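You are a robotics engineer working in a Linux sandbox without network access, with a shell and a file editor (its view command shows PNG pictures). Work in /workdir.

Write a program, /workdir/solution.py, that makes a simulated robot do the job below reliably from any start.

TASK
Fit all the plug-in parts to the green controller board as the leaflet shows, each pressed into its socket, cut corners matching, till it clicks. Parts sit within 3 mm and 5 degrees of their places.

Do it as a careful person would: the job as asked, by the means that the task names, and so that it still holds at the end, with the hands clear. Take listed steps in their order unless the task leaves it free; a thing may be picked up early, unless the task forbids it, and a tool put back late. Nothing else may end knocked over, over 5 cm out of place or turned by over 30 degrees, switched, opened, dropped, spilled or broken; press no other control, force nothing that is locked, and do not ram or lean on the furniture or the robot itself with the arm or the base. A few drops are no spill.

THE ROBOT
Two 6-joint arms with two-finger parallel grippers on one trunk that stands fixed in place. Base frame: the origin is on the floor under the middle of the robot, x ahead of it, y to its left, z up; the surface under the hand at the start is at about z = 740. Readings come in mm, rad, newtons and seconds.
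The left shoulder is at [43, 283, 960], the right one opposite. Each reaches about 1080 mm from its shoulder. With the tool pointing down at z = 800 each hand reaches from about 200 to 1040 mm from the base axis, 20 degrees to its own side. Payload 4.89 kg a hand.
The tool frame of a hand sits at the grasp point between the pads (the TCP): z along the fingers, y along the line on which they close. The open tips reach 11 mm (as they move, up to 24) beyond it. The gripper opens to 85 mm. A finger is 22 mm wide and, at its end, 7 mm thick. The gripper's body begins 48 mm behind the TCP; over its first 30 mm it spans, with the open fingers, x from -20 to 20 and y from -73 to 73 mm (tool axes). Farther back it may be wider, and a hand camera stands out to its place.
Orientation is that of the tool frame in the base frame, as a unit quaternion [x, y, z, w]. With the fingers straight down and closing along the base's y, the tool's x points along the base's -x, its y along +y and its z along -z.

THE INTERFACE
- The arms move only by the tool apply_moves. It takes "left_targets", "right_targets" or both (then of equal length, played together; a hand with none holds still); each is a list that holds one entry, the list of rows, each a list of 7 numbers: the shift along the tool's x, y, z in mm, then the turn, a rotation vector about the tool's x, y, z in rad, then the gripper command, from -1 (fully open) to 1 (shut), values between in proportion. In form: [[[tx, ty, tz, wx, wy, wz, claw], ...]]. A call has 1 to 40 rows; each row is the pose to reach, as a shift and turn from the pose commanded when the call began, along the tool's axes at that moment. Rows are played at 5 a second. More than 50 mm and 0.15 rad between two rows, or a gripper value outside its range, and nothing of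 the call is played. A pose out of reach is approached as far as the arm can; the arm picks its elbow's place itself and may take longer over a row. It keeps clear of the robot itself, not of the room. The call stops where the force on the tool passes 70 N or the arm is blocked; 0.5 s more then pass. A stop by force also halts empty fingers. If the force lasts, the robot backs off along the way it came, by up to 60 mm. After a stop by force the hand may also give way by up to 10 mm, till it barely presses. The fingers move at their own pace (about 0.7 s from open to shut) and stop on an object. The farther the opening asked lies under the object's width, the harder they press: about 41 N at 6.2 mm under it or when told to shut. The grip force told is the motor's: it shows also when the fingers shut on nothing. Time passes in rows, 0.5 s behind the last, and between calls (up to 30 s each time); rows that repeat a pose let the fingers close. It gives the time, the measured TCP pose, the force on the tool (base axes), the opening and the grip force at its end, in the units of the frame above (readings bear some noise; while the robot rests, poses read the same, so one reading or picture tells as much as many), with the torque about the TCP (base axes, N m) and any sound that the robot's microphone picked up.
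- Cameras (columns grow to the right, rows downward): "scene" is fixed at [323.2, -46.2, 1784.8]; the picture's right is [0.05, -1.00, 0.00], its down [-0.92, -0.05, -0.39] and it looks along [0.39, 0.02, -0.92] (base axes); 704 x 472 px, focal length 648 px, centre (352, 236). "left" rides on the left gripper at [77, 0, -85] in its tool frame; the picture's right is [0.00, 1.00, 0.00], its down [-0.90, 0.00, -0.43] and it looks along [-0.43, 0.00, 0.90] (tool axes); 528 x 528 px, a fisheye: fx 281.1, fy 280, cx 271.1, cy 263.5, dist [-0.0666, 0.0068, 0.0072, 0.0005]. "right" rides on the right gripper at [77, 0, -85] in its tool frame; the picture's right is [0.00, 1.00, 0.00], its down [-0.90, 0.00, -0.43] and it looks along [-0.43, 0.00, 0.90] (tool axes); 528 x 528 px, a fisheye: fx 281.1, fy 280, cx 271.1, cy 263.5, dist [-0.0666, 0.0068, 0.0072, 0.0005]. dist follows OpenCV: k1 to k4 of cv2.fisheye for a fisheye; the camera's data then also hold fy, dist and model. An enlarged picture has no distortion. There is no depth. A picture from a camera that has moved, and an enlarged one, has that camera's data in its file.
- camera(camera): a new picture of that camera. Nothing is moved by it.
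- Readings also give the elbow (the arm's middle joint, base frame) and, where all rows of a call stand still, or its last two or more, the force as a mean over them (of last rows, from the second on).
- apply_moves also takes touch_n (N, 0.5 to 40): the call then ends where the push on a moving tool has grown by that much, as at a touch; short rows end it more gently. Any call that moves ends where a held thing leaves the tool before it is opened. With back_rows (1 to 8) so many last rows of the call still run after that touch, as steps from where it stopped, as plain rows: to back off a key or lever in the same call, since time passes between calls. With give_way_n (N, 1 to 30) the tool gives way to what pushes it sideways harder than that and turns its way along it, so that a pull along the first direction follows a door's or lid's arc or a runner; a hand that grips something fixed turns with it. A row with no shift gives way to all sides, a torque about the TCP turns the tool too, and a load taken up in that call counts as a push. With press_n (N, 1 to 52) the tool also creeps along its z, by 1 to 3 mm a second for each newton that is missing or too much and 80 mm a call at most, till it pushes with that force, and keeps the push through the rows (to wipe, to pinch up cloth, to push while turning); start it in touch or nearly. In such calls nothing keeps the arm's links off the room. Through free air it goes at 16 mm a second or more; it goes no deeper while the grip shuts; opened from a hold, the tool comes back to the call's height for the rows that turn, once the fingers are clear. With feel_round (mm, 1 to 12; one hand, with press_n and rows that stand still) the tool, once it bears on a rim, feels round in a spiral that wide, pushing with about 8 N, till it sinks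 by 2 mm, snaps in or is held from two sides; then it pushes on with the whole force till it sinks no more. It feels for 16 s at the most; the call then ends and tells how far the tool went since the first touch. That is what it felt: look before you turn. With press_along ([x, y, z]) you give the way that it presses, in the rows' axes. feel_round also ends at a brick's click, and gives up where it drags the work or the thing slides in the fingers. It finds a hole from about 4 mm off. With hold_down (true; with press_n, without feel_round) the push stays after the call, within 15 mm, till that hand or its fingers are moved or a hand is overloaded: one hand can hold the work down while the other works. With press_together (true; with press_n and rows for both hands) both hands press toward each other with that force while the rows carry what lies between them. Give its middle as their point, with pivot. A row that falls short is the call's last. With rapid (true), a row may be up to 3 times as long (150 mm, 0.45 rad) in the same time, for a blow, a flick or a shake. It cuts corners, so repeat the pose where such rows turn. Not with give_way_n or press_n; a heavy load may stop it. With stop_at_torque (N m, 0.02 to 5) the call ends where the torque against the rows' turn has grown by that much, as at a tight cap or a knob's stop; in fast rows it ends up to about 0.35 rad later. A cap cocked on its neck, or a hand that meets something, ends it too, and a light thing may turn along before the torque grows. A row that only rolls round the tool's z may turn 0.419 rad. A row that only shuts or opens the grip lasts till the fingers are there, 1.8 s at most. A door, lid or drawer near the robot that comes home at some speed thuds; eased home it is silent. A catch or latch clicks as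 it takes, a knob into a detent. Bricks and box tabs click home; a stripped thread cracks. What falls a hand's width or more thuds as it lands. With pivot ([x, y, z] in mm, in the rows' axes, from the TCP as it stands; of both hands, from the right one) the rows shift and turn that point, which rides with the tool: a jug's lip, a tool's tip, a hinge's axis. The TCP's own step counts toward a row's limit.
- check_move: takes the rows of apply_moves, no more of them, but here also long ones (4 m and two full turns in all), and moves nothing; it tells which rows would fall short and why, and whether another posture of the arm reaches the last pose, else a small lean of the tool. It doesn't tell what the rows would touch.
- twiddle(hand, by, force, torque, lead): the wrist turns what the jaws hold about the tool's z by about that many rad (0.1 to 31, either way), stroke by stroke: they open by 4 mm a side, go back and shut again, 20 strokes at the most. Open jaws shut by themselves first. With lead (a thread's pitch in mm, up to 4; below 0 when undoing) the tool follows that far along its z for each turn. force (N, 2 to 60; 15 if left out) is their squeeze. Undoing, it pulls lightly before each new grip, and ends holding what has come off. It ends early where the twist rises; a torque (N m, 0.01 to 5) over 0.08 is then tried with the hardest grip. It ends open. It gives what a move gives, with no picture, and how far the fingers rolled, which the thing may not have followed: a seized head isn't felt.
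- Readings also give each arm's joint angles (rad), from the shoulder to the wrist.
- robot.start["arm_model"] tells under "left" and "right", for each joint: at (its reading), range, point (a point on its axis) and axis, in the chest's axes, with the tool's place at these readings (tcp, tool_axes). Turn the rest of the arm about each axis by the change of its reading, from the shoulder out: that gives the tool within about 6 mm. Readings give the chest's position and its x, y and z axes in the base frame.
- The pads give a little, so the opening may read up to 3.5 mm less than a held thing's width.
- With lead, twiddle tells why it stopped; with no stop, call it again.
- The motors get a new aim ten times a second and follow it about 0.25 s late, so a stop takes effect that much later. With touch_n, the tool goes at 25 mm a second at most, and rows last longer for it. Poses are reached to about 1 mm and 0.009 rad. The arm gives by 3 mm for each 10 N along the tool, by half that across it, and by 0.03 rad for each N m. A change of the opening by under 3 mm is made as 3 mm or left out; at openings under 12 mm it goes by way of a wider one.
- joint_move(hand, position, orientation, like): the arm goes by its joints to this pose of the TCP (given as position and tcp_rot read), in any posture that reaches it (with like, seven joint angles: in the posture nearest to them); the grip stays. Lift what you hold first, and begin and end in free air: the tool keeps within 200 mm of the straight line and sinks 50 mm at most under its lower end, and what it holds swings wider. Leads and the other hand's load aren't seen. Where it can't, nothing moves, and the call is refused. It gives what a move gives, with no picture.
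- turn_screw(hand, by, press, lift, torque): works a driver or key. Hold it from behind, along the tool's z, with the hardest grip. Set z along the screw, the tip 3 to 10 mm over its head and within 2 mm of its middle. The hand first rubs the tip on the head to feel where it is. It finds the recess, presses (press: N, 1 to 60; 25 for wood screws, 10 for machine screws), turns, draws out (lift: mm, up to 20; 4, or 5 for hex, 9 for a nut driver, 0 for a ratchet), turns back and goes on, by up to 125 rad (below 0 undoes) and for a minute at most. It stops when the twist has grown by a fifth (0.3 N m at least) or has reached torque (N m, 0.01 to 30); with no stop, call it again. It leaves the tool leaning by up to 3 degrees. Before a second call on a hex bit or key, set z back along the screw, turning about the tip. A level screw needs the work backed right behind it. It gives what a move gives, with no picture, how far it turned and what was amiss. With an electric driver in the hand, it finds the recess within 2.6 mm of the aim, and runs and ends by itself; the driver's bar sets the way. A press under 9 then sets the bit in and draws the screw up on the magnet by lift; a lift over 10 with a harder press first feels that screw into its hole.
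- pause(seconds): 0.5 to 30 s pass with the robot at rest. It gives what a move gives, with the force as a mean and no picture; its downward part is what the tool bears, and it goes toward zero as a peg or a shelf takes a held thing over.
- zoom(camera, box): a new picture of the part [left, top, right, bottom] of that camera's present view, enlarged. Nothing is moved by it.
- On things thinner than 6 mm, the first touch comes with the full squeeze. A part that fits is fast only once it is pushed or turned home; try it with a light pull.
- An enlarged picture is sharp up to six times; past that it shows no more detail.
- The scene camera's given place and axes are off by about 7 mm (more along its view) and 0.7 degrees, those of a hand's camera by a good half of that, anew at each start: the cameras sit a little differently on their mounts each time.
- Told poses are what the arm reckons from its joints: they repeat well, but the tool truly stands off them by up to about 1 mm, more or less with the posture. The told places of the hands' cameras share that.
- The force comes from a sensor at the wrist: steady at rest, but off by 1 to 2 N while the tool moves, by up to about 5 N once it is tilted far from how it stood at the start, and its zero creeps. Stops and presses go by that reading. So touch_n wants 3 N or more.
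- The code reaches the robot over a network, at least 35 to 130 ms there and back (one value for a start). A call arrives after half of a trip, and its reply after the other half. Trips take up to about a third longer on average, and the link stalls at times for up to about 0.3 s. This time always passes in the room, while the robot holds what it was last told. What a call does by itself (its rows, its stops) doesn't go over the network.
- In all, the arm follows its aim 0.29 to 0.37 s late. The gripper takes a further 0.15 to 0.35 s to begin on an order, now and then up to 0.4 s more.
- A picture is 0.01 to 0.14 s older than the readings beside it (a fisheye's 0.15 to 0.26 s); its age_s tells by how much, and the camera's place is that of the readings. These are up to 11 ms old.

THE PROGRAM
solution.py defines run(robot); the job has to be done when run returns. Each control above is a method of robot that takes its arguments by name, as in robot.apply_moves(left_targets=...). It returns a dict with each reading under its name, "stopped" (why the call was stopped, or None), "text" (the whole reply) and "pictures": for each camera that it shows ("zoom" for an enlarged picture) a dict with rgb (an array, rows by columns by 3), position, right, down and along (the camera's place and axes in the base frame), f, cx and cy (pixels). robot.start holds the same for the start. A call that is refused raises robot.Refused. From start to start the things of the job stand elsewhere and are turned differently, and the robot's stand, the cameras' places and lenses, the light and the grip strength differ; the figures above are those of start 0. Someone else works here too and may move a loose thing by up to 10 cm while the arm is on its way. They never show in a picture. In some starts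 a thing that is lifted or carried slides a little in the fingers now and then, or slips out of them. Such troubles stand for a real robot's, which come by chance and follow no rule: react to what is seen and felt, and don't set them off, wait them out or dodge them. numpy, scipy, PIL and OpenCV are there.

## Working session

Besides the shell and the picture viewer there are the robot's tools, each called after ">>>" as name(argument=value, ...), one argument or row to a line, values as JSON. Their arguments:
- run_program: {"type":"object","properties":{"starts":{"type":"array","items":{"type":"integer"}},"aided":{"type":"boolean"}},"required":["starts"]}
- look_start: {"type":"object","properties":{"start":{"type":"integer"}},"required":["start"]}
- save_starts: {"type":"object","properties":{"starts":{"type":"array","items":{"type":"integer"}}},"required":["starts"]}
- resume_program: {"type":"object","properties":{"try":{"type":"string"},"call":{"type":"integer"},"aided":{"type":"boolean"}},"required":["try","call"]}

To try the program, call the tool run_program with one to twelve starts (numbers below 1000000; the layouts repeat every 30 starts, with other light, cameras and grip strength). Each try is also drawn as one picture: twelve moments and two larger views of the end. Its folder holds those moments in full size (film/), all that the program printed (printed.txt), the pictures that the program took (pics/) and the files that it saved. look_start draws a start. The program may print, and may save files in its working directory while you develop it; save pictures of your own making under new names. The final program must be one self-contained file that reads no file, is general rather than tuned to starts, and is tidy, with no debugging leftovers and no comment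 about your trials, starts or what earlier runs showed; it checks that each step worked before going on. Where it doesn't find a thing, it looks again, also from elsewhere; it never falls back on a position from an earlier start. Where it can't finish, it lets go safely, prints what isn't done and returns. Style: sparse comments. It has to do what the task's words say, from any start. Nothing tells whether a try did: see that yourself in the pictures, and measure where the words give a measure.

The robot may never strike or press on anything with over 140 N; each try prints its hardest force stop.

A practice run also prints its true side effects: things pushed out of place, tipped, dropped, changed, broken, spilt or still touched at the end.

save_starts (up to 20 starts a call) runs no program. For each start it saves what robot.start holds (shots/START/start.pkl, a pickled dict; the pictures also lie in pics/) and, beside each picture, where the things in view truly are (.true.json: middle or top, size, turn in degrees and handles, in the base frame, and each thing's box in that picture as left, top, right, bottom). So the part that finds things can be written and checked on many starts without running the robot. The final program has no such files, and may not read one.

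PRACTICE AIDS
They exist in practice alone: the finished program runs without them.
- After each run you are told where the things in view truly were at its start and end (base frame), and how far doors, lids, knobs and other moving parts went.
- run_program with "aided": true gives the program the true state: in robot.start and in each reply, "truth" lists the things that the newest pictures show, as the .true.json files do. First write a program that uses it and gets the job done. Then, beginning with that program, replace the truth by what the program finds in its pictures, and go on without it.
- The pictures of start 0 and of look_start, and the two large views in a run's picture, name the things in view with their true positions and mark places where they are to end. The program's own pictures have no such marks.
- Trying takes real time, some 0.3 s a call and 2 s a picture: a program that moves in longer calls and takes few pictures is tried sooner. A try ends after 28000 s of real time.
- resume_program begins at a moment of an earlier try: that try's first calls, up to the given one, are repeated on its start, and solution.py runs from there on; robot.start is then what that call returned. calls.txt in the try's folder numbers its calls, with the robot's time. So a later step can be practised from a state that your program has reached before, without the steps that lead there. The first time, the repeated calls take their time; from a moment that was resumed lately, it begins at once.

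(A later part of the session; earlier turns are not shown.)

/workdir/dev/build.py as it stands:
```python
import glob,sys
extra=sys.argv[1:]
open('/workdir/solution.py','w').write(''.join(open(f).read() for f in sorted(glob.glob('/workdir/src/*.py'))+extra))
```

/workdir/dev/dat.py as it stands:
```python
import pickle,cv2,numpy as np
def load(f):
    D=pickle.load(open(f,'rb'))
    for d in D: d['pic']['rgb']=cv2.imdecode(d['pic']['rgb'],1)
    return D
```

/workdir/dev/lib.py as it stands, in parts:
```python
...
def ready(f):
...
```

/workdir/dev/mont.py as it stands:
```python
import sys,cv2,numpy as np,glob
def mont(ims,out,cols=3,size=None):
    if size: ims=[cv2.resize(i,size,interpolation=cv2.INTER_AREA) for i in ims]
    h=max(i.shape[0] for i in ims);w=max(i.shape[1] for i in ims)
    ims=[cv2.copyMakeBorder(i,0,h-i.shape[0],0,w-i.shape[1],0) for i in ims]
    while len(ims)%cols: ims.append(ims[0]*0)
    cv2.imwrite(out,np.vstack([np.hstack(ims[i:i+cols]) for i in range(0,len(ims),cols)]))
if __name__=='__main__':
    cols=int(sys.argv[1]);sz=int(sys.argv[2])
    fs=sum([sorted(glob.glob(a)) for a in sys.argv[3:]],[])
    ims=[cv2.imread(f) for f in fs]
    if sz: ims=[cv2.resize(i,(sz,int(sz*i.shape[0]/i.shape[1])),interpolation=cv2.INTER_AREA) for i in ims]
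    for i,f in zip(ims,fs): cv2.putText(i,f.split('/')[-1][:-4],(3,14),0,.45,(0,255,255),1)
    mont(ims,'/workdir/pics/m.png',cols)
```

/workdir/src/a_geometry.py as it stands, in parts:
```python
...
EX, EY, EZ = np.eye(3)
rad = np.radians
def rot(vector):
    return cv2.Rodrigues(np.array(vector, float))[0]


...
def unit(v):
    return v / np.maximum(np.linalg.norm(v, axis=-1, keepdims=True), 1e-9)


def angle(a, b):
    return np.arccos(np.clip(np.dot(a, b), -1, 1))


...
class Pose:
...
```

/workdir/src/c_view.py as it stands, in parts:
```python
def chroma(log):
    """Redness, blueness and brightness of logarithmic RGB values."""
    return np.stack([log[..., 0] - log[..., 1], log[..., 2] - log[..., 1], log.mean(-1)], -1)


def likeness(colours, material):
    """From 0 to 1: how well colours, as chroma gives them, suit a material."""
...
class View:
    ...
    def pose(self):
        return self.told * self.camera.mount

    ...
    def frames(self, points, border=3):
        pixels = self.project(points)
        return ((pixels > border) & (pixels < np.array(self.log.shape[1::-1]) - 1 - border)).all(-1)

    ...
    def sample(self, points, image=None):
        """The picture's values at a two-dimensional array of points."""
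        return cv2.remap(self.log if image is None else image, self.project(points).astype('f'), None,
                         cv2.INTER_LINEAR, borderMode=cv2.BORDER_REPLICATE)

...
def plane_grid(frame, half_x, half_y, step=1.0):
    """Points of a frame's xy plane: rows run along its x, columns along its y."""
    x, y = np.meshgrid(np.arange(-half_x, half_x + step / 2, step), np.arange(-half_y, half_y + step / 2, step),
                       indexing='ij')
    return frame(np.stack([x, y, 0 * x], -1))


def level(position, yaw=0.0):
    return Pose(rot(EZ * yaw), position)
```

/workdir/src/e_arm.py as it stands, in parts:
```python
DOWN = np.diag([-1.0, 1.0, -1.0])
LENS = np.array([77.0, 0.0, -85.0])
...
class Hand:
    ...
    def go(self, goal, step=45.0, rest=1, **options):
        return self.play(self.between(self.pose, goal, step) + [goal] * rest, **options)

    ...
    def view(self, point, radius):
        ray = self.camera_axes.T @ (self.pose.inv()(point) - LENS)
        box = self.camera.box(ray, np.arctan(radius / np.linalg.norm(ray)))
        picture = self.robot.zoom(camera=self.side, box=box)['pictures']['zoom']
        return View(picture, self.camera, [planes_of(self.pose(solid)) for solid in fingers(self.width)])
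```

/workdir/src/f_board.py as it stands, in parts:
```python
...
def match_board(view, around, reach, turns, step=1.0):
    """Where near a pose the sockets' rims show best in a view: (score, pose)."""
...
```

View /workdir/pics/m.png

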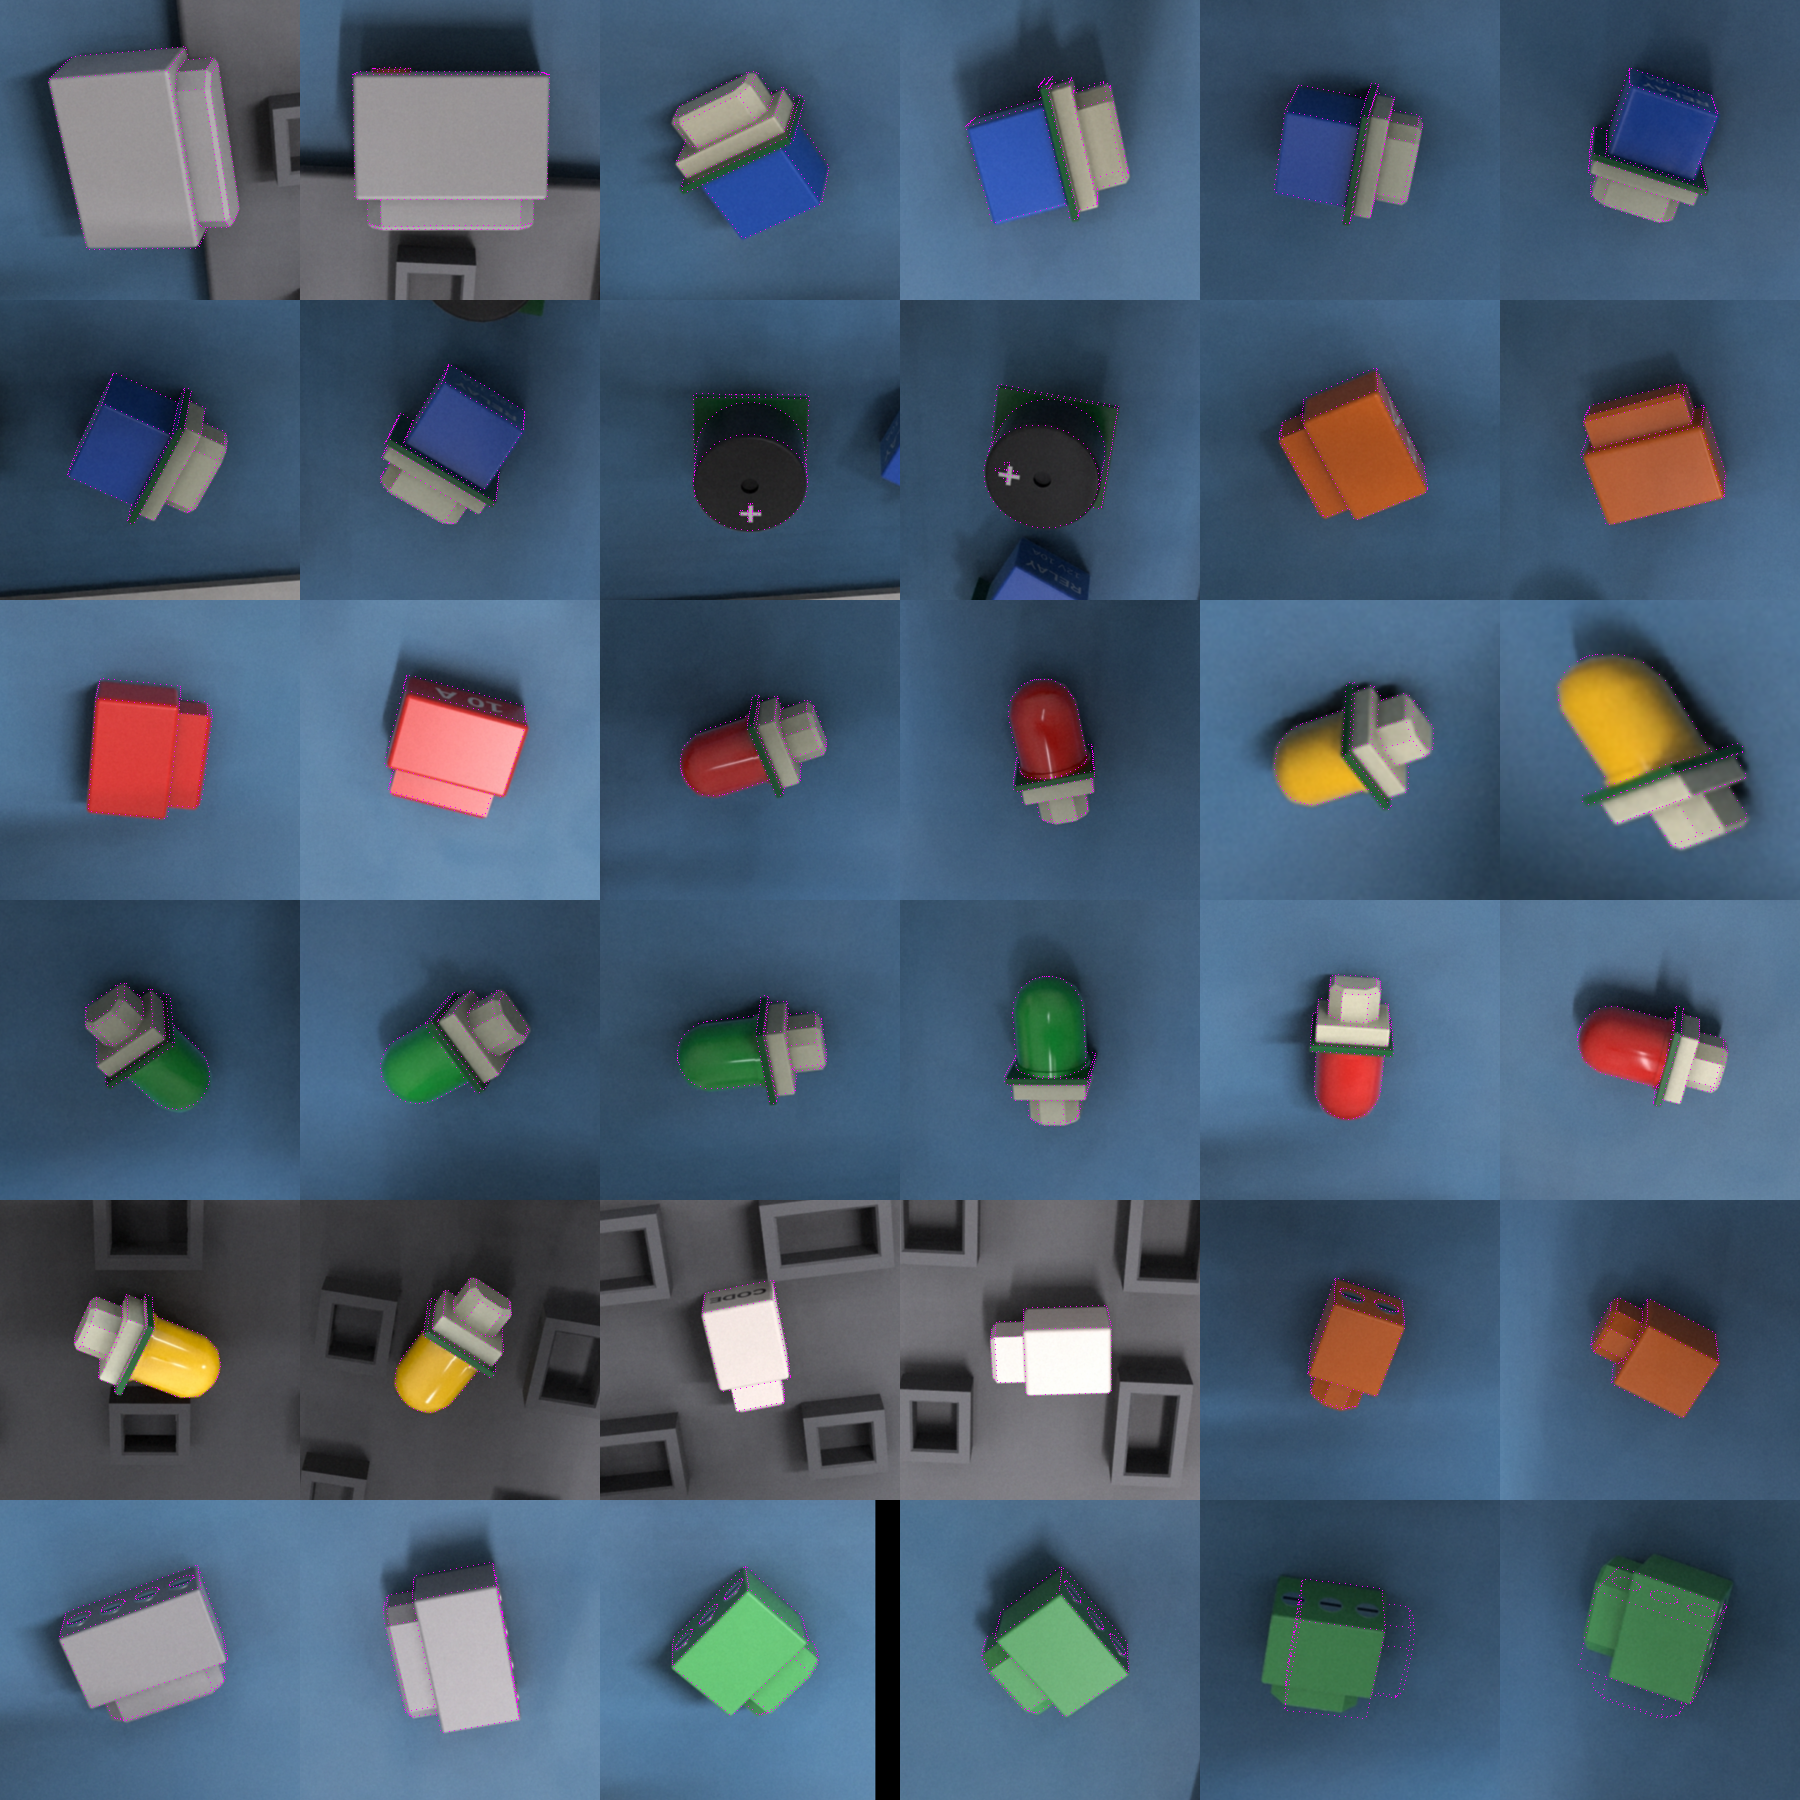

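```bash
cd /workdir; cat > dev/x_survey.py <<'E'

import pickle
DATA=[]
class Tap:
    def __init__(s,r): s.r=r;s.start=r.start
    def __getattr__(s,n):
        def f(**kw):
            r=getattr(s.r,n)(**kw)
            if n=='zoom': s.pic=r['pictures']['zoom']
            return r
        return f
def run(robot):
    robot=Tap(robot)
    def shot(h,P,r,tag):
        v=h.view(np.array(P,float),r);DATA.append(dict(tag=tag,side=h.side,p=h.pose.p,R=h.pose.R,w=h.width,pic=dict(robot.pic,rgb=cv2.imencode('.png',robot.pic['rgb'])[1])));return v
    H=[Hand(robot,s) for s in('left','right')]
    PARK={'left':(330,470,1090),'right':(300,-330,1090)}
    try:
        for h in H: h.go(Pose(DOWN,PARK[h.side]))
        B=None
        for h,sg in zip(H,(1,-1)):
            for i,(x,tx) in enumerate(((510,470),(610,650),(720,830))):
                for y,ty in list(zip((80,250,400) if sg>0 else (-80,-210,-330),(80*sg,260*sg,440*sg)))[::1 if i==1 else -1]:
                    s=h.go(Pose(DOWN,(x,y,1080)),rest=2)
                    if s or np.linalg.norm(h.pose.p-(x,y,1080))>2: print('short',s,x,y,h.pose.p)
                    shot(h,(tx,ty,740),190,'survey')
                    if abs(ty)==440 and i!=1: shot(h,(tx-30,ty+120*sg,740),330,'wide')
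                    if i==1 and ty==80:
                        v=shot(h,(600,0,740),300,'wide');B=match_board(v,level([600,0,767.5]),200,rad(np.arange(0,360,3)),2.0)[1].p
            for yaw,lean,dist in [(0,10,300),(80,-12,290),(-80,25,290),(0,-15,290)]:
                R=rot(EZ*rad(yaw))@rot(-EY*rad(lean))@DOWN
                g=Pose(R,B-R@(LENS+rot(-EY*rad(10))@EZ*dist));s=h.go(g,rest=2)
                if s or np.linalg.norm(h.pose.p-g.p)>2: print('short',s,yaw,lean,h.pose.p,g.p)
                shot(h,B,150,'board')
            h.go(Pose(DOWN,PARK[h.side]))
        DATA[0]['start']={k:v for k,v in robot.start.items() if k!='pictures'}
        DATA[0]['start']['pictures']={k:dict(v,rgb=np.zeros((528,1))) for k,v in robot.start['pictures'].items()}
    finally: pickle.dump(DATA,open('data.pkl','wb'))
E
python3 dev/build.py dev/x_survey.py; python3 -c "import solution"
```

```text
(no output)
```

>>> run_program(
  starts=[0,1,2,4,5,7,8,9],
  aided=true,
)

```text
start 0: the program ran to its end; ended at 79 s after 61 calls; force stops 0; side effects: none; picture: runs/012_start0/film.png
truly, at the start (base frame, mm): grey timer module middle [713.0, -333.0, 752.0], turned 10.0 degrees; blue relay board middle [724.0, -433.0, 749.0], turned 115.0 degrees; blue relay board middle [485.0, 153.0, 749.0], turned -9.0 degrees; blue relay board middle [802.0, 235.0, 749.0], turned -24.0 degrees; black buzzer board middle [800.0, 190.0, 753.0], turned -1.0 degrees; orange fuse carrier middle [793.0, 129.0, 746.0], turned -155.0 degrees; red fuse carrier middle [503.0, -91.0, 746.0], turned -6.0 degrees; red lamp board middle [632.0, 385.0, 748.0], turned 22.0 degrees; yellow lamp board middle [929.0, -189.0, 748.0], turned 28.0 degrees; green lamp board middle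 [828.0, 417.0, 748.0], turned 129.0 degrees; green lamp board middle [803.0, 50.0, 748.0], turned 10.0 degrees; red lamp board middle [575.0, -199.0, 748.0], turned 86.0 degrees; yellow lamp board middle [664.0, 266.0, 755.0], turned 155.0 degrees; white coding block middle [682.0, -266.0, 753.0], turned -79.0 degrees; orange terminal block middle [532.0, 323.0, 747.0], turned -109.0 degrees; grey terminal block middle [499.0, -225.0, 747.0], turned -69.0 degrees
truly, at the end (base frame, mm): grey timer module middle [713.0, -333.0, 752.0], turned 10.0 degrees; blue relay board middle [724.0, -433.0, 749.0], turned 115.0 degrees; blue relay board middle [485.0, 153.0, 749.0], turned -9.0 degrees; blue relay board middle [802.0, 235.0, 749.0], turned -24.0 degrees; black buzzer board middle [800.0, 190.0, 753.0], turned -1.0 degrees; orange fuse carrier middle [793.0, 129.0, 746.0], turned -155.0 degrees; red fuse carrier middle [503.0, -91.0, 746.0], turned -6.0 degrees; red lamp board middle [632.0, 385.0, 748.0], turned 22.0 degrees; yellow lamp board middle [929.0, -189.0, 748.0], turned 28.0 degrees; green lamp board middle [828.0, 417.0, 748.0], turned 129.0 degrees; green lamp board middle [803.0, 50.0, 748.0], turned 10.0 degrees; red lamp board middle [575.0, -199.0, 748.0], turned 86.0 degrees; yellow lamp board middle [664.0, 266.0, 755.0], turned 155.0 degrees; white coding block middle [682.0, -266.0, 753.0], turned -79.0 degrees; orange terminal block middle [532.0, 323.0, 747.0], turned -109.0 degrees; grey terminal block middle [499.0, -225.0, 747.0], turned -69.0 degrees

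start 1: the program ran to its end; ended at 81 s after 61 calls; force stops 0; side effects: none; picture: runs/012_start1/film.png
truly, at the start (base frame, mm): grey timer module middle [524.0, -354.0, 753.0], turned 9.0 degrees; blue relay board middle [380.0, -136.0, 749.0], turned -105.0 degrees; blue relay board middle [640.0, 88.0, 756.0], turned 132.0 degrees; blue relay board middle [447.0, 282.0, 749.0], turned 35.0 degrees; black buzzer board middle [695.0, 103.0, 753.0], turned -92.0 degrees; orange fuse carrier middle [734.0, 297.0, 746.0], turned -24.0 degrees; red fuse carrier middle [442.0, -402.0, 746.0], turned -68.0 degrees; red lamp board middle [428.0, 128.0, 748.0], turned -55.0 degrees; yellow lamp board middle [698.0, -221.0, 748.0], turned 140.0 degrees; green lamp board middle [817.0, 189.0, 748.0], turned -77.0 degrees; green lamp board middle [342.0, -201.0, 748.0], turned 96.0 degrees; red lamp board middle [688.0, -459.0, 748.0], turned -71.0 degrees; yellow lamp board middle [583.0, 285.0, 748.0], turned -170.0 degrees; white coding block middle [530.0, -481.0, 746.0], turned -118.0 degrees; orange terminal block middle [567.0, 181.0, 754.0], turned -71.0 degrees; grey terminal block middle [363.0, -352.0, 747.0], turned 97.0 degrees
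truly, at the end (base frame, mm): grey timer module middle [524.0, -354.0, 753.0], turned 9.0 degrees; blue relay board middle [380.0, -136.0, 749.0], turned -105.0 degrees; blue relay board middle [640.0, 88.0, 756.0], turned 132.0 degrees; blue relay board middle [447.0, 282.0, 749.0], turned 35.0 degrees; black buzzer board middle [695.0, 103.0, 753.0], turned -92.0 degrees; orange fuse carrier middle [734.0, 297.0, 746.0], turned -24.0 degrees; red fuse carrier middle [442.0, -402.0, 746.0], turned -68.0 degrees; red lamp board middle [428.0, 128.0, 748.0], turned -55.0 degrees; yellow lamp board middle [698.0, -221.0, 748.0], turned 140.0 degrees; green lamp board middle [817.0, 189.0, 748.0], turned -77.0 degrees; green lamp board middle [342.0, -201.0, 748.0], turned 96.0 degrees; red lamp board middle [688.0, -459.0, 748.0], turned -71.0 degrees; yellow lamp board middle [583.0, 285.0, 748.0], turned -170.0 degrees; white coding block middle [530.0, -481.0, 746.0], turned -118.0 degrees; orange terminal block middle [567.0, 181.0, 754.0], turned -71.0 degrees; grey terminal block middle [363.0, -352.0, 747.0], turned 97.0 degrees

start 2: the program ran to its end; ended at 78 s after 61 calls; force stops 0; side effects: none; picture: runs/012_start2/film.png
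truly, at the start (base frame, mm): grey timer module middle [518.0, -311.0, 747.0], turned 86.0 degrees; blue relay board middle [489.0, -242.0, 749.0], turned -65.0 degrees; blue relay board middle [776.0, -79.0, 749.0], turned -124.0 degrees; blue relay board middle [801.0, 424.0, 749.0], turned 151.0 degrees; black buzzer board middle [493.0, 223.0, 753.0], turned -29.0 degrees; orange fuse carrier middle [570.0, 293.0, 746.0], turned 75.0 degrees; red fuse carrier middle [858.0, -270.0, 746.0], turned 107.0 degrees; red lamp board middle [790.0, 159.0, 748.0], turned -13.0 degrees; yellow lamp board middle [812.0, -199.0, 748.0], turned -92.0 degrees; green lamp board middle [859.0, 350.0, 748.0], turned 92.0 degrees; green lamp board middle [776.0, -261.0, 748.0], turned 55.0 degrees; red lamp board middle [628.0, -159.0, 752.0], turned 179.0 degrees; yellow lamp board middle [775.0, 315.0, 748.0], turned -150.0 degrees; white coding block middle [543.0, -232.0, 746.0], turned 147.0 degrees; orange terminal block middle [502.0, 347.0, 747.0], turned 70.0 degrees; grey terminal block middle [927.0, -249.0, 747.0], turned -86.0 degrees
truly, at the end (base frame, mm): grey timer module middle [518.0, -311.0, 747.0], turned 86.0 degrees; blue relay board middle [489.0, -242.0, 749.0], turned -65.0 degrees; blue relay board middle [776.0, -79.0, 749.0], turned -124.0 degrees; blue relay board middle [801.0, 424.0, 749.0], turned 151.0 degrees; black buzzer board middle [493.0, 223.0, 753.0], turned -29.0 degrees; orange fuse carrier middle [570.0, 293.0, 746.0], turned 75.0 degrees; red fuse carrier middle [858.0, -270.0, 746.0], turned 107.0 degrees; red lamp board middle [790.0, 159.0, 748.0], turned -13.0 degrees; yellow lamp board middle [812.0, -199.0, 748.0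], turned -92.0 degrees; green lamp board middle [859.0, 350.0, 748.0], turned 92.0 degrees; green lamp board middle [776.0, -261.0, 748.0], turned 55.0 degrees; red lamp board middle [628.0, -159.0, 752.0], turned 179.0 degrees; yellow lamp board middle [775.0, 315.0, 748.0], turned -150.0 degrees; white coding block middle [543.0, -232.0, 746.0], turned 147.0 degrees; orange terminal block middle [502.0, 347.0, 747.0], turned 70.0 degrees; grey terminal block middle [927.0, -249.0, 747.0], turned -86.0 degrees

start 4: the program ran to its end; ended at 76 s after 61 calls; force stops 0; side effects: none; picture: runs/012_start4/film.png
truly, at the start (base frame, mm): grey timer module middle [664.0, -324.0, 754.0], turned 78.0 degrees; blue relay board middle [418.0, -65.0, 749.0], turned -100.0 degrees; blue relay board middle [351.0, 147.0, 749.0], turned -33.0 degrees; blue relay board middle [679.0, 208.0, 750.0], turned -112.0 degrees; black buzzer board middle [465.0, 264.0, 753.0], turned 168.0 degrees; orange fuse carrier middle [631.0, 348.0, 746.0], turned 98.0 degrees; red fuse carrier middle [370.0, -268.0, 746.0], turned 173.0 degrees; red lamp board middle [406.0, 284.0, 748.0], turned -172.0 degrees; yellow lamp board middle [401.0, -171.0, 748.0], turned 19.0 degrees; green lamp board middle [776.0, 205.0, 748.0], turned 61.0 degrees; green lamp board middle [416.0, -339.0, 748.0], turned 86.0 degrees; red lamp board middle [555.0, -433.0, 748.0], turned 166.0 degrees; yellow lamp board middle [432.0, 43.0, 748.0], turned 7.0 degrees; white coding block middle [491.0, -252.0, 747.0], turned 34.0 degrees; orange terminal block middle [422.0, 103.0, 747.0], turned -149.0 degrees; grey terminal block middle [724.0, -244.0, 747.0], turned -106.0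 degrees
truly, at the end (base frame, mm): grey timer module middle [664.0, -324.0, 754.0], turned 78.0 degrees; blue relay board middle [418.0, -65.0, 749.0], turned -100.0 degrees; blue relay board middle [351.0, 147.0, 749.0], turned -33.0 degrees; blue relay board middle [679.0, 208.0, 750.0], turned -112.0 degrees; black buzzer board middle [465.0, 264.0, 753.0], turned 168.0 degrees; orange fuse carrier middle [631.0, 348.0, 746.0], turned 98.0 degrees; red fuse carrier middle [370.0, -268.0, 746.0], turned 173.0 degrees; red lamp board middle [406.0, 284.0, 748.0], turned -172.0 degrees; yellow lamp board middle [401.0, -171.0, 748.0], turned 19.0 degrees; green lamp board middle [776.0, 205.0, 748.0], turned 61.0 degrees; green lamp board middle [416.0, -339.0, 748.0], turned 86.0 degrees; red lamp board middle [555.0, -433.0, 748.0], turned 166.0 degrees; yellow lamp board middle [432.0, 43.0, 748.0], turned 7.0 degrees; white coding block middle [491.0, -252.0, 747.0], turned 34.0 degrees; orange terminal block middle [422.0, 103.0, 747.0], turned -149.0 degrees; grey terminal block middle [724.0, -244.0, 747.0], turned -106.0 degrees

start 5: the program ran to its end; ended at 80 s after 61 calls; force stops 0; side effects: none; picture: runs/012_start5/film.png
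truly, at the start (base frame, mm): grey timer module middle [854.0, -265.0, 747.0], turned -61.0 degrees; blue relay board middle [756.0, -274.0, 749.0], turned -41.0 degrees; blue relay board middle [751.0, 217.0, 749.0], turned 11.0 degrees; blue relay board middle [781.0, 427.0, 749.0], turned 131.0 degrees; black buzzer board middle [518.0, 267.0, 753.0], turned -155.0 degrees; orange fuse carrier middle [752.0, 289.0, 746.0], turned -123.0 degrees; red fuse carrier middle [413.0, -172.0, 746.0], turned -27.0 degrees; red lamp board middle [399.0, 15.0, 748.0], turned -102.0 degrees; yellow lamp board middle [423.0, -318.0, 748.0], turned -115.0 degrees; green lamp board middle [528.0, 382.0, 748.0], turned 75.0 degrees; green lamp board middle [739.0, 73.0, 748.0], turned -36.0 degrees; red lamp board middle [733.0, -90.0, 748.0], turned 156.0 degrees; yellow lamp board middle [741.0, 125.0, 748.0], turned 49.0 degrees; white coding block middle [757.0, -387.0, 746.0], turned 54.0 degrees; orange terminal block middle [512.0, 182.0, 747.0], turned 115.0 degrees; grey terminal block middle [586.0, -378.0, 747.0], turned 174.0 degrees
truly, at the end (base frame, mm): grey timer module middle [854.0, -265.0, 747.0], turned -61.0 degrees; blue relay board middle [756.0, -274.0, 749.0], turned -41.0 degrees; blue relay board middle [751.0, 217.0, 749.0], turned 11.0 degrees; blue relay board middle [781.0, 427.0, 749.0], turned 131.0 degrees; black buzzer board middle [518.0, 267.0, 753.0], turned -155.0 degrees; orange fuse carrier middle [752.0, 289.0, 746.0], turned -123.0 degrees; red fuse carrier middle [413.0, -172.0, 746.0], turned -27.0 degrees; red lamp board middle [399.0, 15.0, 748.0], turned -102.0 degrees; yellow lamp board middle [423.0, -318.0, 748.0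], turned -115.0 degrees; green lamp board middle [528.0, 382.0, 748.0], turned 75.0 degrees; green lamp board middle [739.0, 73.0, 748.0], turned -36.0 degrees; red lamp board middle [733.0, -90.0, 748.0], turned 156.0 degrees; yellow lamp board middle [741.0, 125.0, 748.0], turned 49.0 degrees; white coding block middle [757.0, -387.0, 746.0], turned 54.0 degrees; orange terminal block middle [512.0, 182.0, 747.0], turned 115.0 degrees; grey terminal block middle [586.0, -378.0, 747.0], turned 174.0 degrees

start 7: the program ran to its end; ended at 76 s after 61 calls; force stops 0; side effects: none; picture: runs/012_start7/film.png
truly, at the start (base frame, mm): grey timer module middle [848.0, -206.0, 747.0], turned -177.0 degrees; blue relay board middle [648.0, -394.0, 749.0], turned 115.0 degrees; blue relay board middle [465.0, 45.0, 749.0], turned -34.0 degrees; blue relay board middle [394.0, 162.0, 749.0], turned -113.0 degrees; black buzzer board middle [578.0, 296.0, 760.0], turned 60.0 degrees; orange fuse carrier middle [737.0, 393.0, 746.0], turned -95.0 degrees; red fuse carrier middle [474.0, -191.0, 746.0], turned -15.0 degrees; red lamp board middle [518.0, 371.0, 748.0], turned -24.0 degrees; yellow lamp board middle [750.0, -224.0, 748.0], turned -146.0 degrees; green lamp board middle [708.0, 285.0, 755.0], turned -103.0 degrees; green lamp board middle [614.0, -155.0, 749.0], turned 180.0 degrees; red lamp board middle [548.0, -187.0, 749.0], turned 56.0 degrees; yellow lamp board middle [725.0, 198.0, 750.0], turned 111.0 degrees; white coding block middle [683.0, -240.0, 762.0], turned 114.0 degrees; orange terminal block middle [508.0, 274.0, 747.0], turned 157.0 degrees; grey terminal block middle [786.0, -283.0, 747.0], turned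 -121.0 degrees
truly, at the end (base frame, mm): grey timer module middle [848.0, -206.0, 747.0], turned -177.0 degrees; blue relay board middle [648.0, -394.0, 749.0], turned 115.0 degrees; blue relay board middle [465.0, 45.0, 749.0], turned -34.0 degrees; blue relay board middle [394.0, 162.0, 749.0], turned -113.0 degrees; black buzzer board middle [578.0, 296.0, 760.0], turned 60.0 degrees; orange fuse carrier middle [737.0, 393.0, 746.0], turned -95.0 degrees; red fuse carrier middle [474.0, -191.0, 746.0], turned -15.0 degrees; red lamp board middle [518.0, 371.0, 748.0], turned -24.0 degrees; yellow lamp board middle [750.0, -224.0, 748.0], turned -146.0 degrees; green lamp board middle [708.0, 285.0, 755.0], turned -103.0 degrees; green lamp board middle [614.0, -155.0, 749.0], turned 180.0 degrees; red lamp board middle [548.0, -187.0, 749.0], turned 56.0 degrees; yellow lamp board middle [725.0, 198.0, 750.0], turned 111.0 degrees; white coding block middle [683.0, -240.0, 762.0], turned 114.0 degrees; orange terminal block middle [508.0, 274.0, 747.0], turned 157.0 degrees; grey terminal block middle [786.0, -283.0, 747.0], turned -121.0 degrees

start 8: the program ran to its end; ended at 81 s after 61 calls; force stops 0; side effects: none; picture: runs/012_start8/film.png
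truly, at the start (base frame, mm): grey timer module middle [803.0, -83.0, 747.0], turned 68.0 degrees; blue relay board middle [708.0, -310.0, 756.0], turned -136.0 degrees; blue relay board middle [605.0, 199.0, 753.0], turned -144.0 degrees; blue relay board middle [503.0, 207.0, 749.0], turned 3.0 degrees; black buzzer board middle [826.0, 130.0, 753.0], turned -173.0 degrees; orange fuse carrier middle [733.0, 194.0, 753.0], turned 2.0 degrees; red fuse carrier middle [787.0, -190.0, 746.0], turned 172.0 degrees; red lamp board middle [678.0, 322.0, 748.0], turned 160.0 degrees; yellow lamp board middle [753.0, -230.0, 748.0], turned 156.0 degrees; green lamp board middle [793.0, 80.0, 748.0], turned 22.0 degrees; green lamp board middle [583.0, -422.0, 748.0], turned 156.0 degrees; red lamp board middle [737.0, -424.0, 748.0], turned -63.0 degrees; yellow lamp board middle [785.0, 298.0, 748.0], turned 103.0 degrees; white coding block middle [511.0, -152.0, 746.0], turned -129.0 degrees; orange terminal block middle [442.0, 91.0, 747.0], turned 10.0 degrees; grey terminal block middle [537.0, -217.0, 747.0], turned -49.0 degrees
truly, at the end (base frame, mm): grey timer module middle [803.0, -83.0, 747.0], turned 68.0 degrees; blue relay board middle [708.0, -310.0, 756.0], turned -136.0 degrees; blue relay board middle [605.0, 199.0, 753.0], turned -144.0 degrees; blue relay board middle [503.0, 207.0, 749.0], turned 3.0 degrees; black buzzer board middle [826.0, 130.0, 753.0], turned -173.0 degrees; orange fuse carrier middle [733.0, 194.0, 753.0], turned 2.0 degrees; red fuse carrier middle [787.0, -190.0, 746.0], turned 172.0 degrees; red lamp board middle [678.0, 322.0, 748.0], turned 160.0 degrees; yellow lamp board middle [753.0, -230.0, 748.0], turned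 156.0 degrees; green lamp board middle [793.0, 80.0, 748.0], turned 22.0 degrees; green lamp board middle [583.0, -422.0, 748.0], turned 156.0 degrees; red lamp board middle [737.0, -424.0, 748.0], turned -63.0 degrees; yellow lamp board middle [785.0, 298.0, 748.0], turned 103.0 degrees; white coding block middle [511.0, -152.0, 746.0], turned -129.0 degrees; orange terminal block middle [442.0, 91.0, 747.0], turned 10.0 degrees; grey terminal block middle [537.0, -217.0, 747.0], turned -49.0 degrees

start 9: the program ran to its end; ended at 78 s after 61 calls; force stops 0; side effects: none; picture: runs/012_start9/film.png
truly, at the start (base frame, mm): grey timer module middle [713.0, -273.0, 747.0], turned 52.0 degrees; blue relay board middle [686.0, -25.0, 749.0], turned -106.0 degrees; blue relay board middle [548.0, 235.0, 756.0], turned 170.0 degrees; blue relay board middle [416.0, -5.0, 749.0], turned 92.0 degrees; black buzzer board middle [717.0, 335.0, 753.0], turned -160.0 degrees; orange fuse carrier middle [696.0, 107.0, 746.0], turned 126.0 degrees; red fuse carrier middle [380.0, -180.0, 746.0], turned 110.0 degrees; red lamp board middle [414.0, 260.0, 748.0], turned -96.0 degrees; yellow lamp board middle [688.0, -127.0, 748.0], turned 72.0 degrees; green lamp board middle [687.0, 234.0, 748.0], turned -40.0 degrees; green lamp board middle [695.0, -194.0, 748.0], turned 16.0 degrees; red lamp board middle [405.0, 45.0, 748.0], turned 103.0 degrees; yellow lamp board middle [601.0, 378.0, 748.0], turned 83.0 degrees; white coding block middle [460.0, -345.0, 746.0], turned 163.0 degrees; orange terminal block middle [437.0, 111.0, 747.0], turned -37.0 degrees; grey terminal block middle [443.0, -163.0, 747.0], turned 26.0 degrees
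truly, at the end (base frame, mm): grey timer module middle [713.0, -273.0, 747.0], turned 52.0 degrees; blue relay board middle [686.0, -25.0, 749.0], turned -106.0 degrees; blue relay board middle [548.0, 235.0, 756.0], turned 170.0 degrees; blue relay board middle [416.0, -5.0, 749.0], turned 92.0 degrees; black buzzer board middle [717.0, 335.0, 753.0], turned -160.0 degrees; orange fuse carrier middle [696.0, 107.0, 746.0], turned 126.0 degrees; red fuse carrier middle [380.0, -180.0, 746.0], turned 110.0 degrees; red lamp board middle [414.0, 260.0, 748.0], turned -96.0 degrees; yellow lamp board middle [688.0, -127.0, 748.0], turned 72.0 degrees; green lamp board middle [687.0, 234.0, 748.0], turned -40.0 degrees; green lamp board middle [695.0, -194.0, 748.0], turned 16.0 degrees; red lamp board middle [405.0, 45.0, 748.0], turned 103.0 degrees; yellow lamp board middle [601.0, 378.0, 748.0], turned 83.0 degrees; white coding block middle [460.0, -345.0, 746.0], turned 163.0 degrees; orange terminal block middle [437.0, 111.0, 747.0], turned -37.0 degrees; grey terminal block middle [443.0, -163.0, 747.0], turned 26.0 degrees
```

```bash
cd /workdir/dev; cat ../runs/012_start*/printed.txt; cat > t3.py <<'E'
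from lib import *
ims=[];tr=[]
for f in sys.argv[1:]:
    D,H,T=ready(f)
    print(f,[(h.board.p.round(1).tolist(),h.camera.cast.round(2).tolist()) for h in H.values()])
    G=plane_grid(level([725,0,740]),525,850,2.0);free=np.zeros(G.shape[:2]);best=free+1e9;mos=np.zeros(G.shape)
    t0=time.time()
    for d in D:
        if d['tag'] not in('survey','wide'):continue
        v=d['v'];fr=v.frames(G);c=chroma(v.sample(G))-[*v.camera.cast,0];l=likeness(c,'table')*fr
        m=np.median(c[l>.5,2]);free=np.maximum(free,l*(c[...,2]>m-.7))
        ds=np.linalg.norm(G-v.eye,axis=2)/v.f+1e9*~fr;k=ds<best;best[k]=ds[k];mos[k]=np.exp(v.sample(G))[k]-20
    im=mos.clip(0,255).astype('uint8')[:,:,::-1].copy();im[free>.5]=255
    ims.append(im[::-1,::-1])
mont(ims,'../pics/m.png',3,(640,396))
E
export OMP_NUM_THREADS=1 OPENBLAS_NUM_THREADS=1; time python3 t3.py $(cd ../runs; ls -d 011_* 012_*)
```

```text
cal bad 011_start3 right
011_start3 [([660.9, -88.3, 767.4], [-0.02, -0.05]), ([662.2, -89.4, 767.5], [-0.03, -0.04])]
012_start0 [([662.1, 9.3, 767.5], [-0.0, 0.03]), ([662.6, 10.0, 767.5], [0.01, 0.02])]
012_start1 [([562.9, -90.2, 767.5], [-0.01, 0.02]), ([560.3, -89.5, 767.5], [-0.04, 0.02])]
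012_start2 [([661.4, 7.7, 767.5], [-0.04, -0.01]), ([660.9, 10.2, 767.6], [-0.05, -0.0])]
012_start4 [([562.8, -39.3, 767.4], [-0.01, -0.03]), ([561.1, -41.1, 767.6], [-0.01, -0.03])]
012_start5 [([612.4, 11.4, 767.5], [-0.01, -0.04]), ([612.3, 9.5, 767.6], [-0.06, -0.02])]
012_start7 [([611.2, 10.3, 767.5], [-0.02, -0.03]), ([612.6, 10.9, 767.6], [-0.0, -0.02])]
012_start8 [([661.1, -39.4, 767.5], [0.03, -0.05]), ([662.7, -40.7, 767.6], [0.01, -0.04])]
012_start9 [([562.8, 9.6, 767.5], [0.02, -0.04]), ([561.2, 10.7, 767.6], [0.0, -0.02])]
real	0m35.985s
user	0m35.766s
sys	0m1.115s
```

View /workdir/pics/m.png

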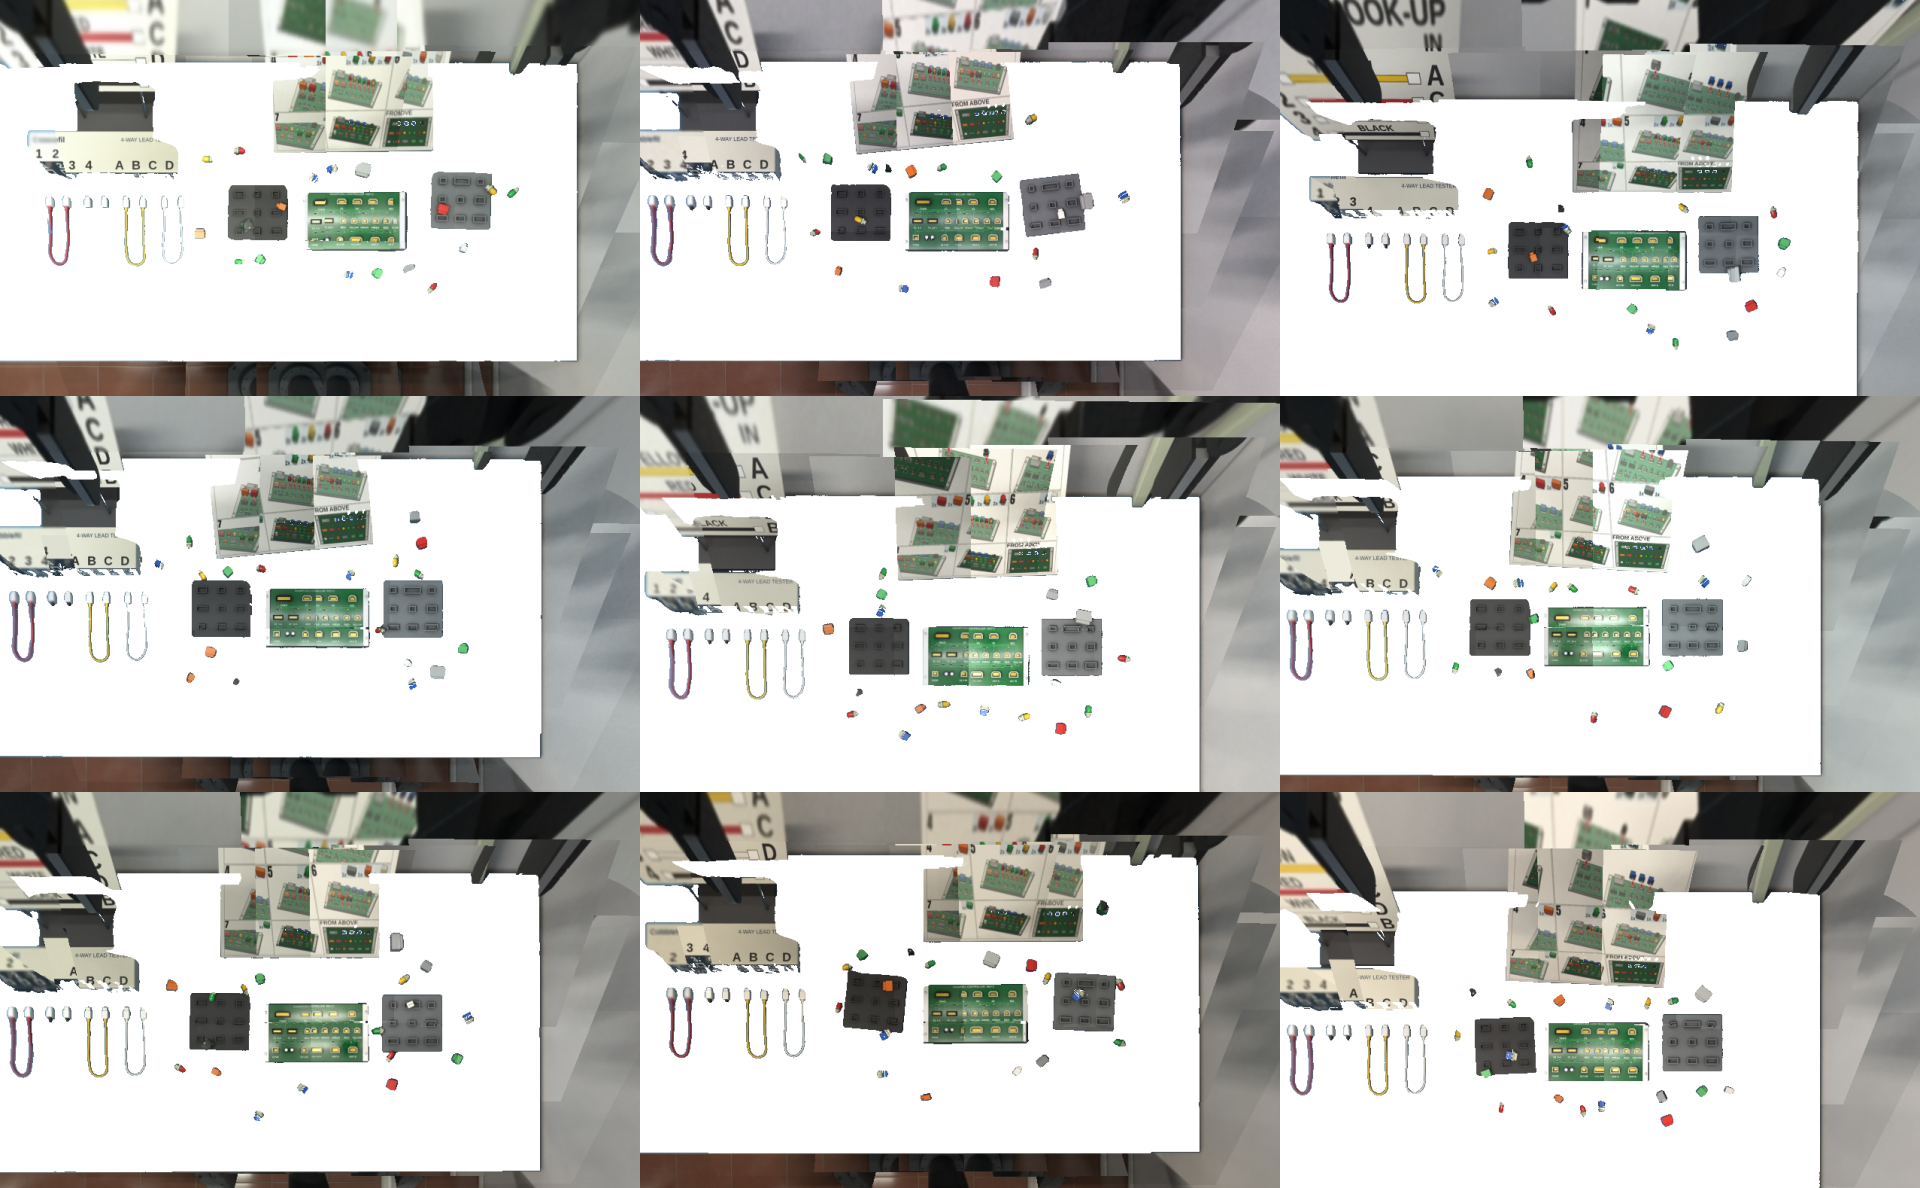

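```bash
cd /workdir/dev; cat > t4.py <<'E'
from lib import *
ims=[]
def rect(D,c,z,hx,hy,yaw=0,tags=('survey',)):
    F=level([*c,z],yaw);G=plane_grid(F,hx,hy,.4)
    V=sorted([d['v'] for d in D if d['tag'] in tags and d['v'].frames(G[::100,::100]).all()],key=lambda v:np.linalg.norm((v.eye-F.p)[:2]))
    im=np.exp(V[0].sample(G));im=(im/np.percentile(im,97)*230).clip(0,255).astype('uint8')[::-1,::-1,::-1].copy()
    for g in range(-140,141,10):
        cv2.line(im,(int((hy+g)/.4),0),(int((hy+g)/.4),8 if g%50 else 20),(0,0,255));cv2.line(im,(0,int((hx+g)/.4)),(8 if g%50 else 20,int((hx+g)/.4)),(0,0,255))
    print(np.degrees(angle(EZ,unit(V[0].eye-F.p))).round(),V[0].eye-F.p)
    return im
for f in ('012_start4','012_start5'):
    D,H,T=ready(f);b=H['left'].board.p
    ims+=[rect(D,b[:2]+(20,255),751,100,100),rect(D,b[:2]+(20,-255),751,100,100)]
    ims.append(rect(D,b[:2],761,100,150,tags=('survey','board','wide')))
mont([np.hstack(ims[:3]),np.hstack(ims[3:])],'../pics/m.png',1)
E
python3 t4.py
```

```text
9.0 [-48.81  36.87 408.43]
13.0 [-49.22  82.34 417.09]
1.0 [  4.32   2.52 290.69]
14.0 [-101.17  -11.73  418.1 ]
14.0 [-98.12  35.96 412.44]
2.0 [  1.11   9.12 301.67]
```

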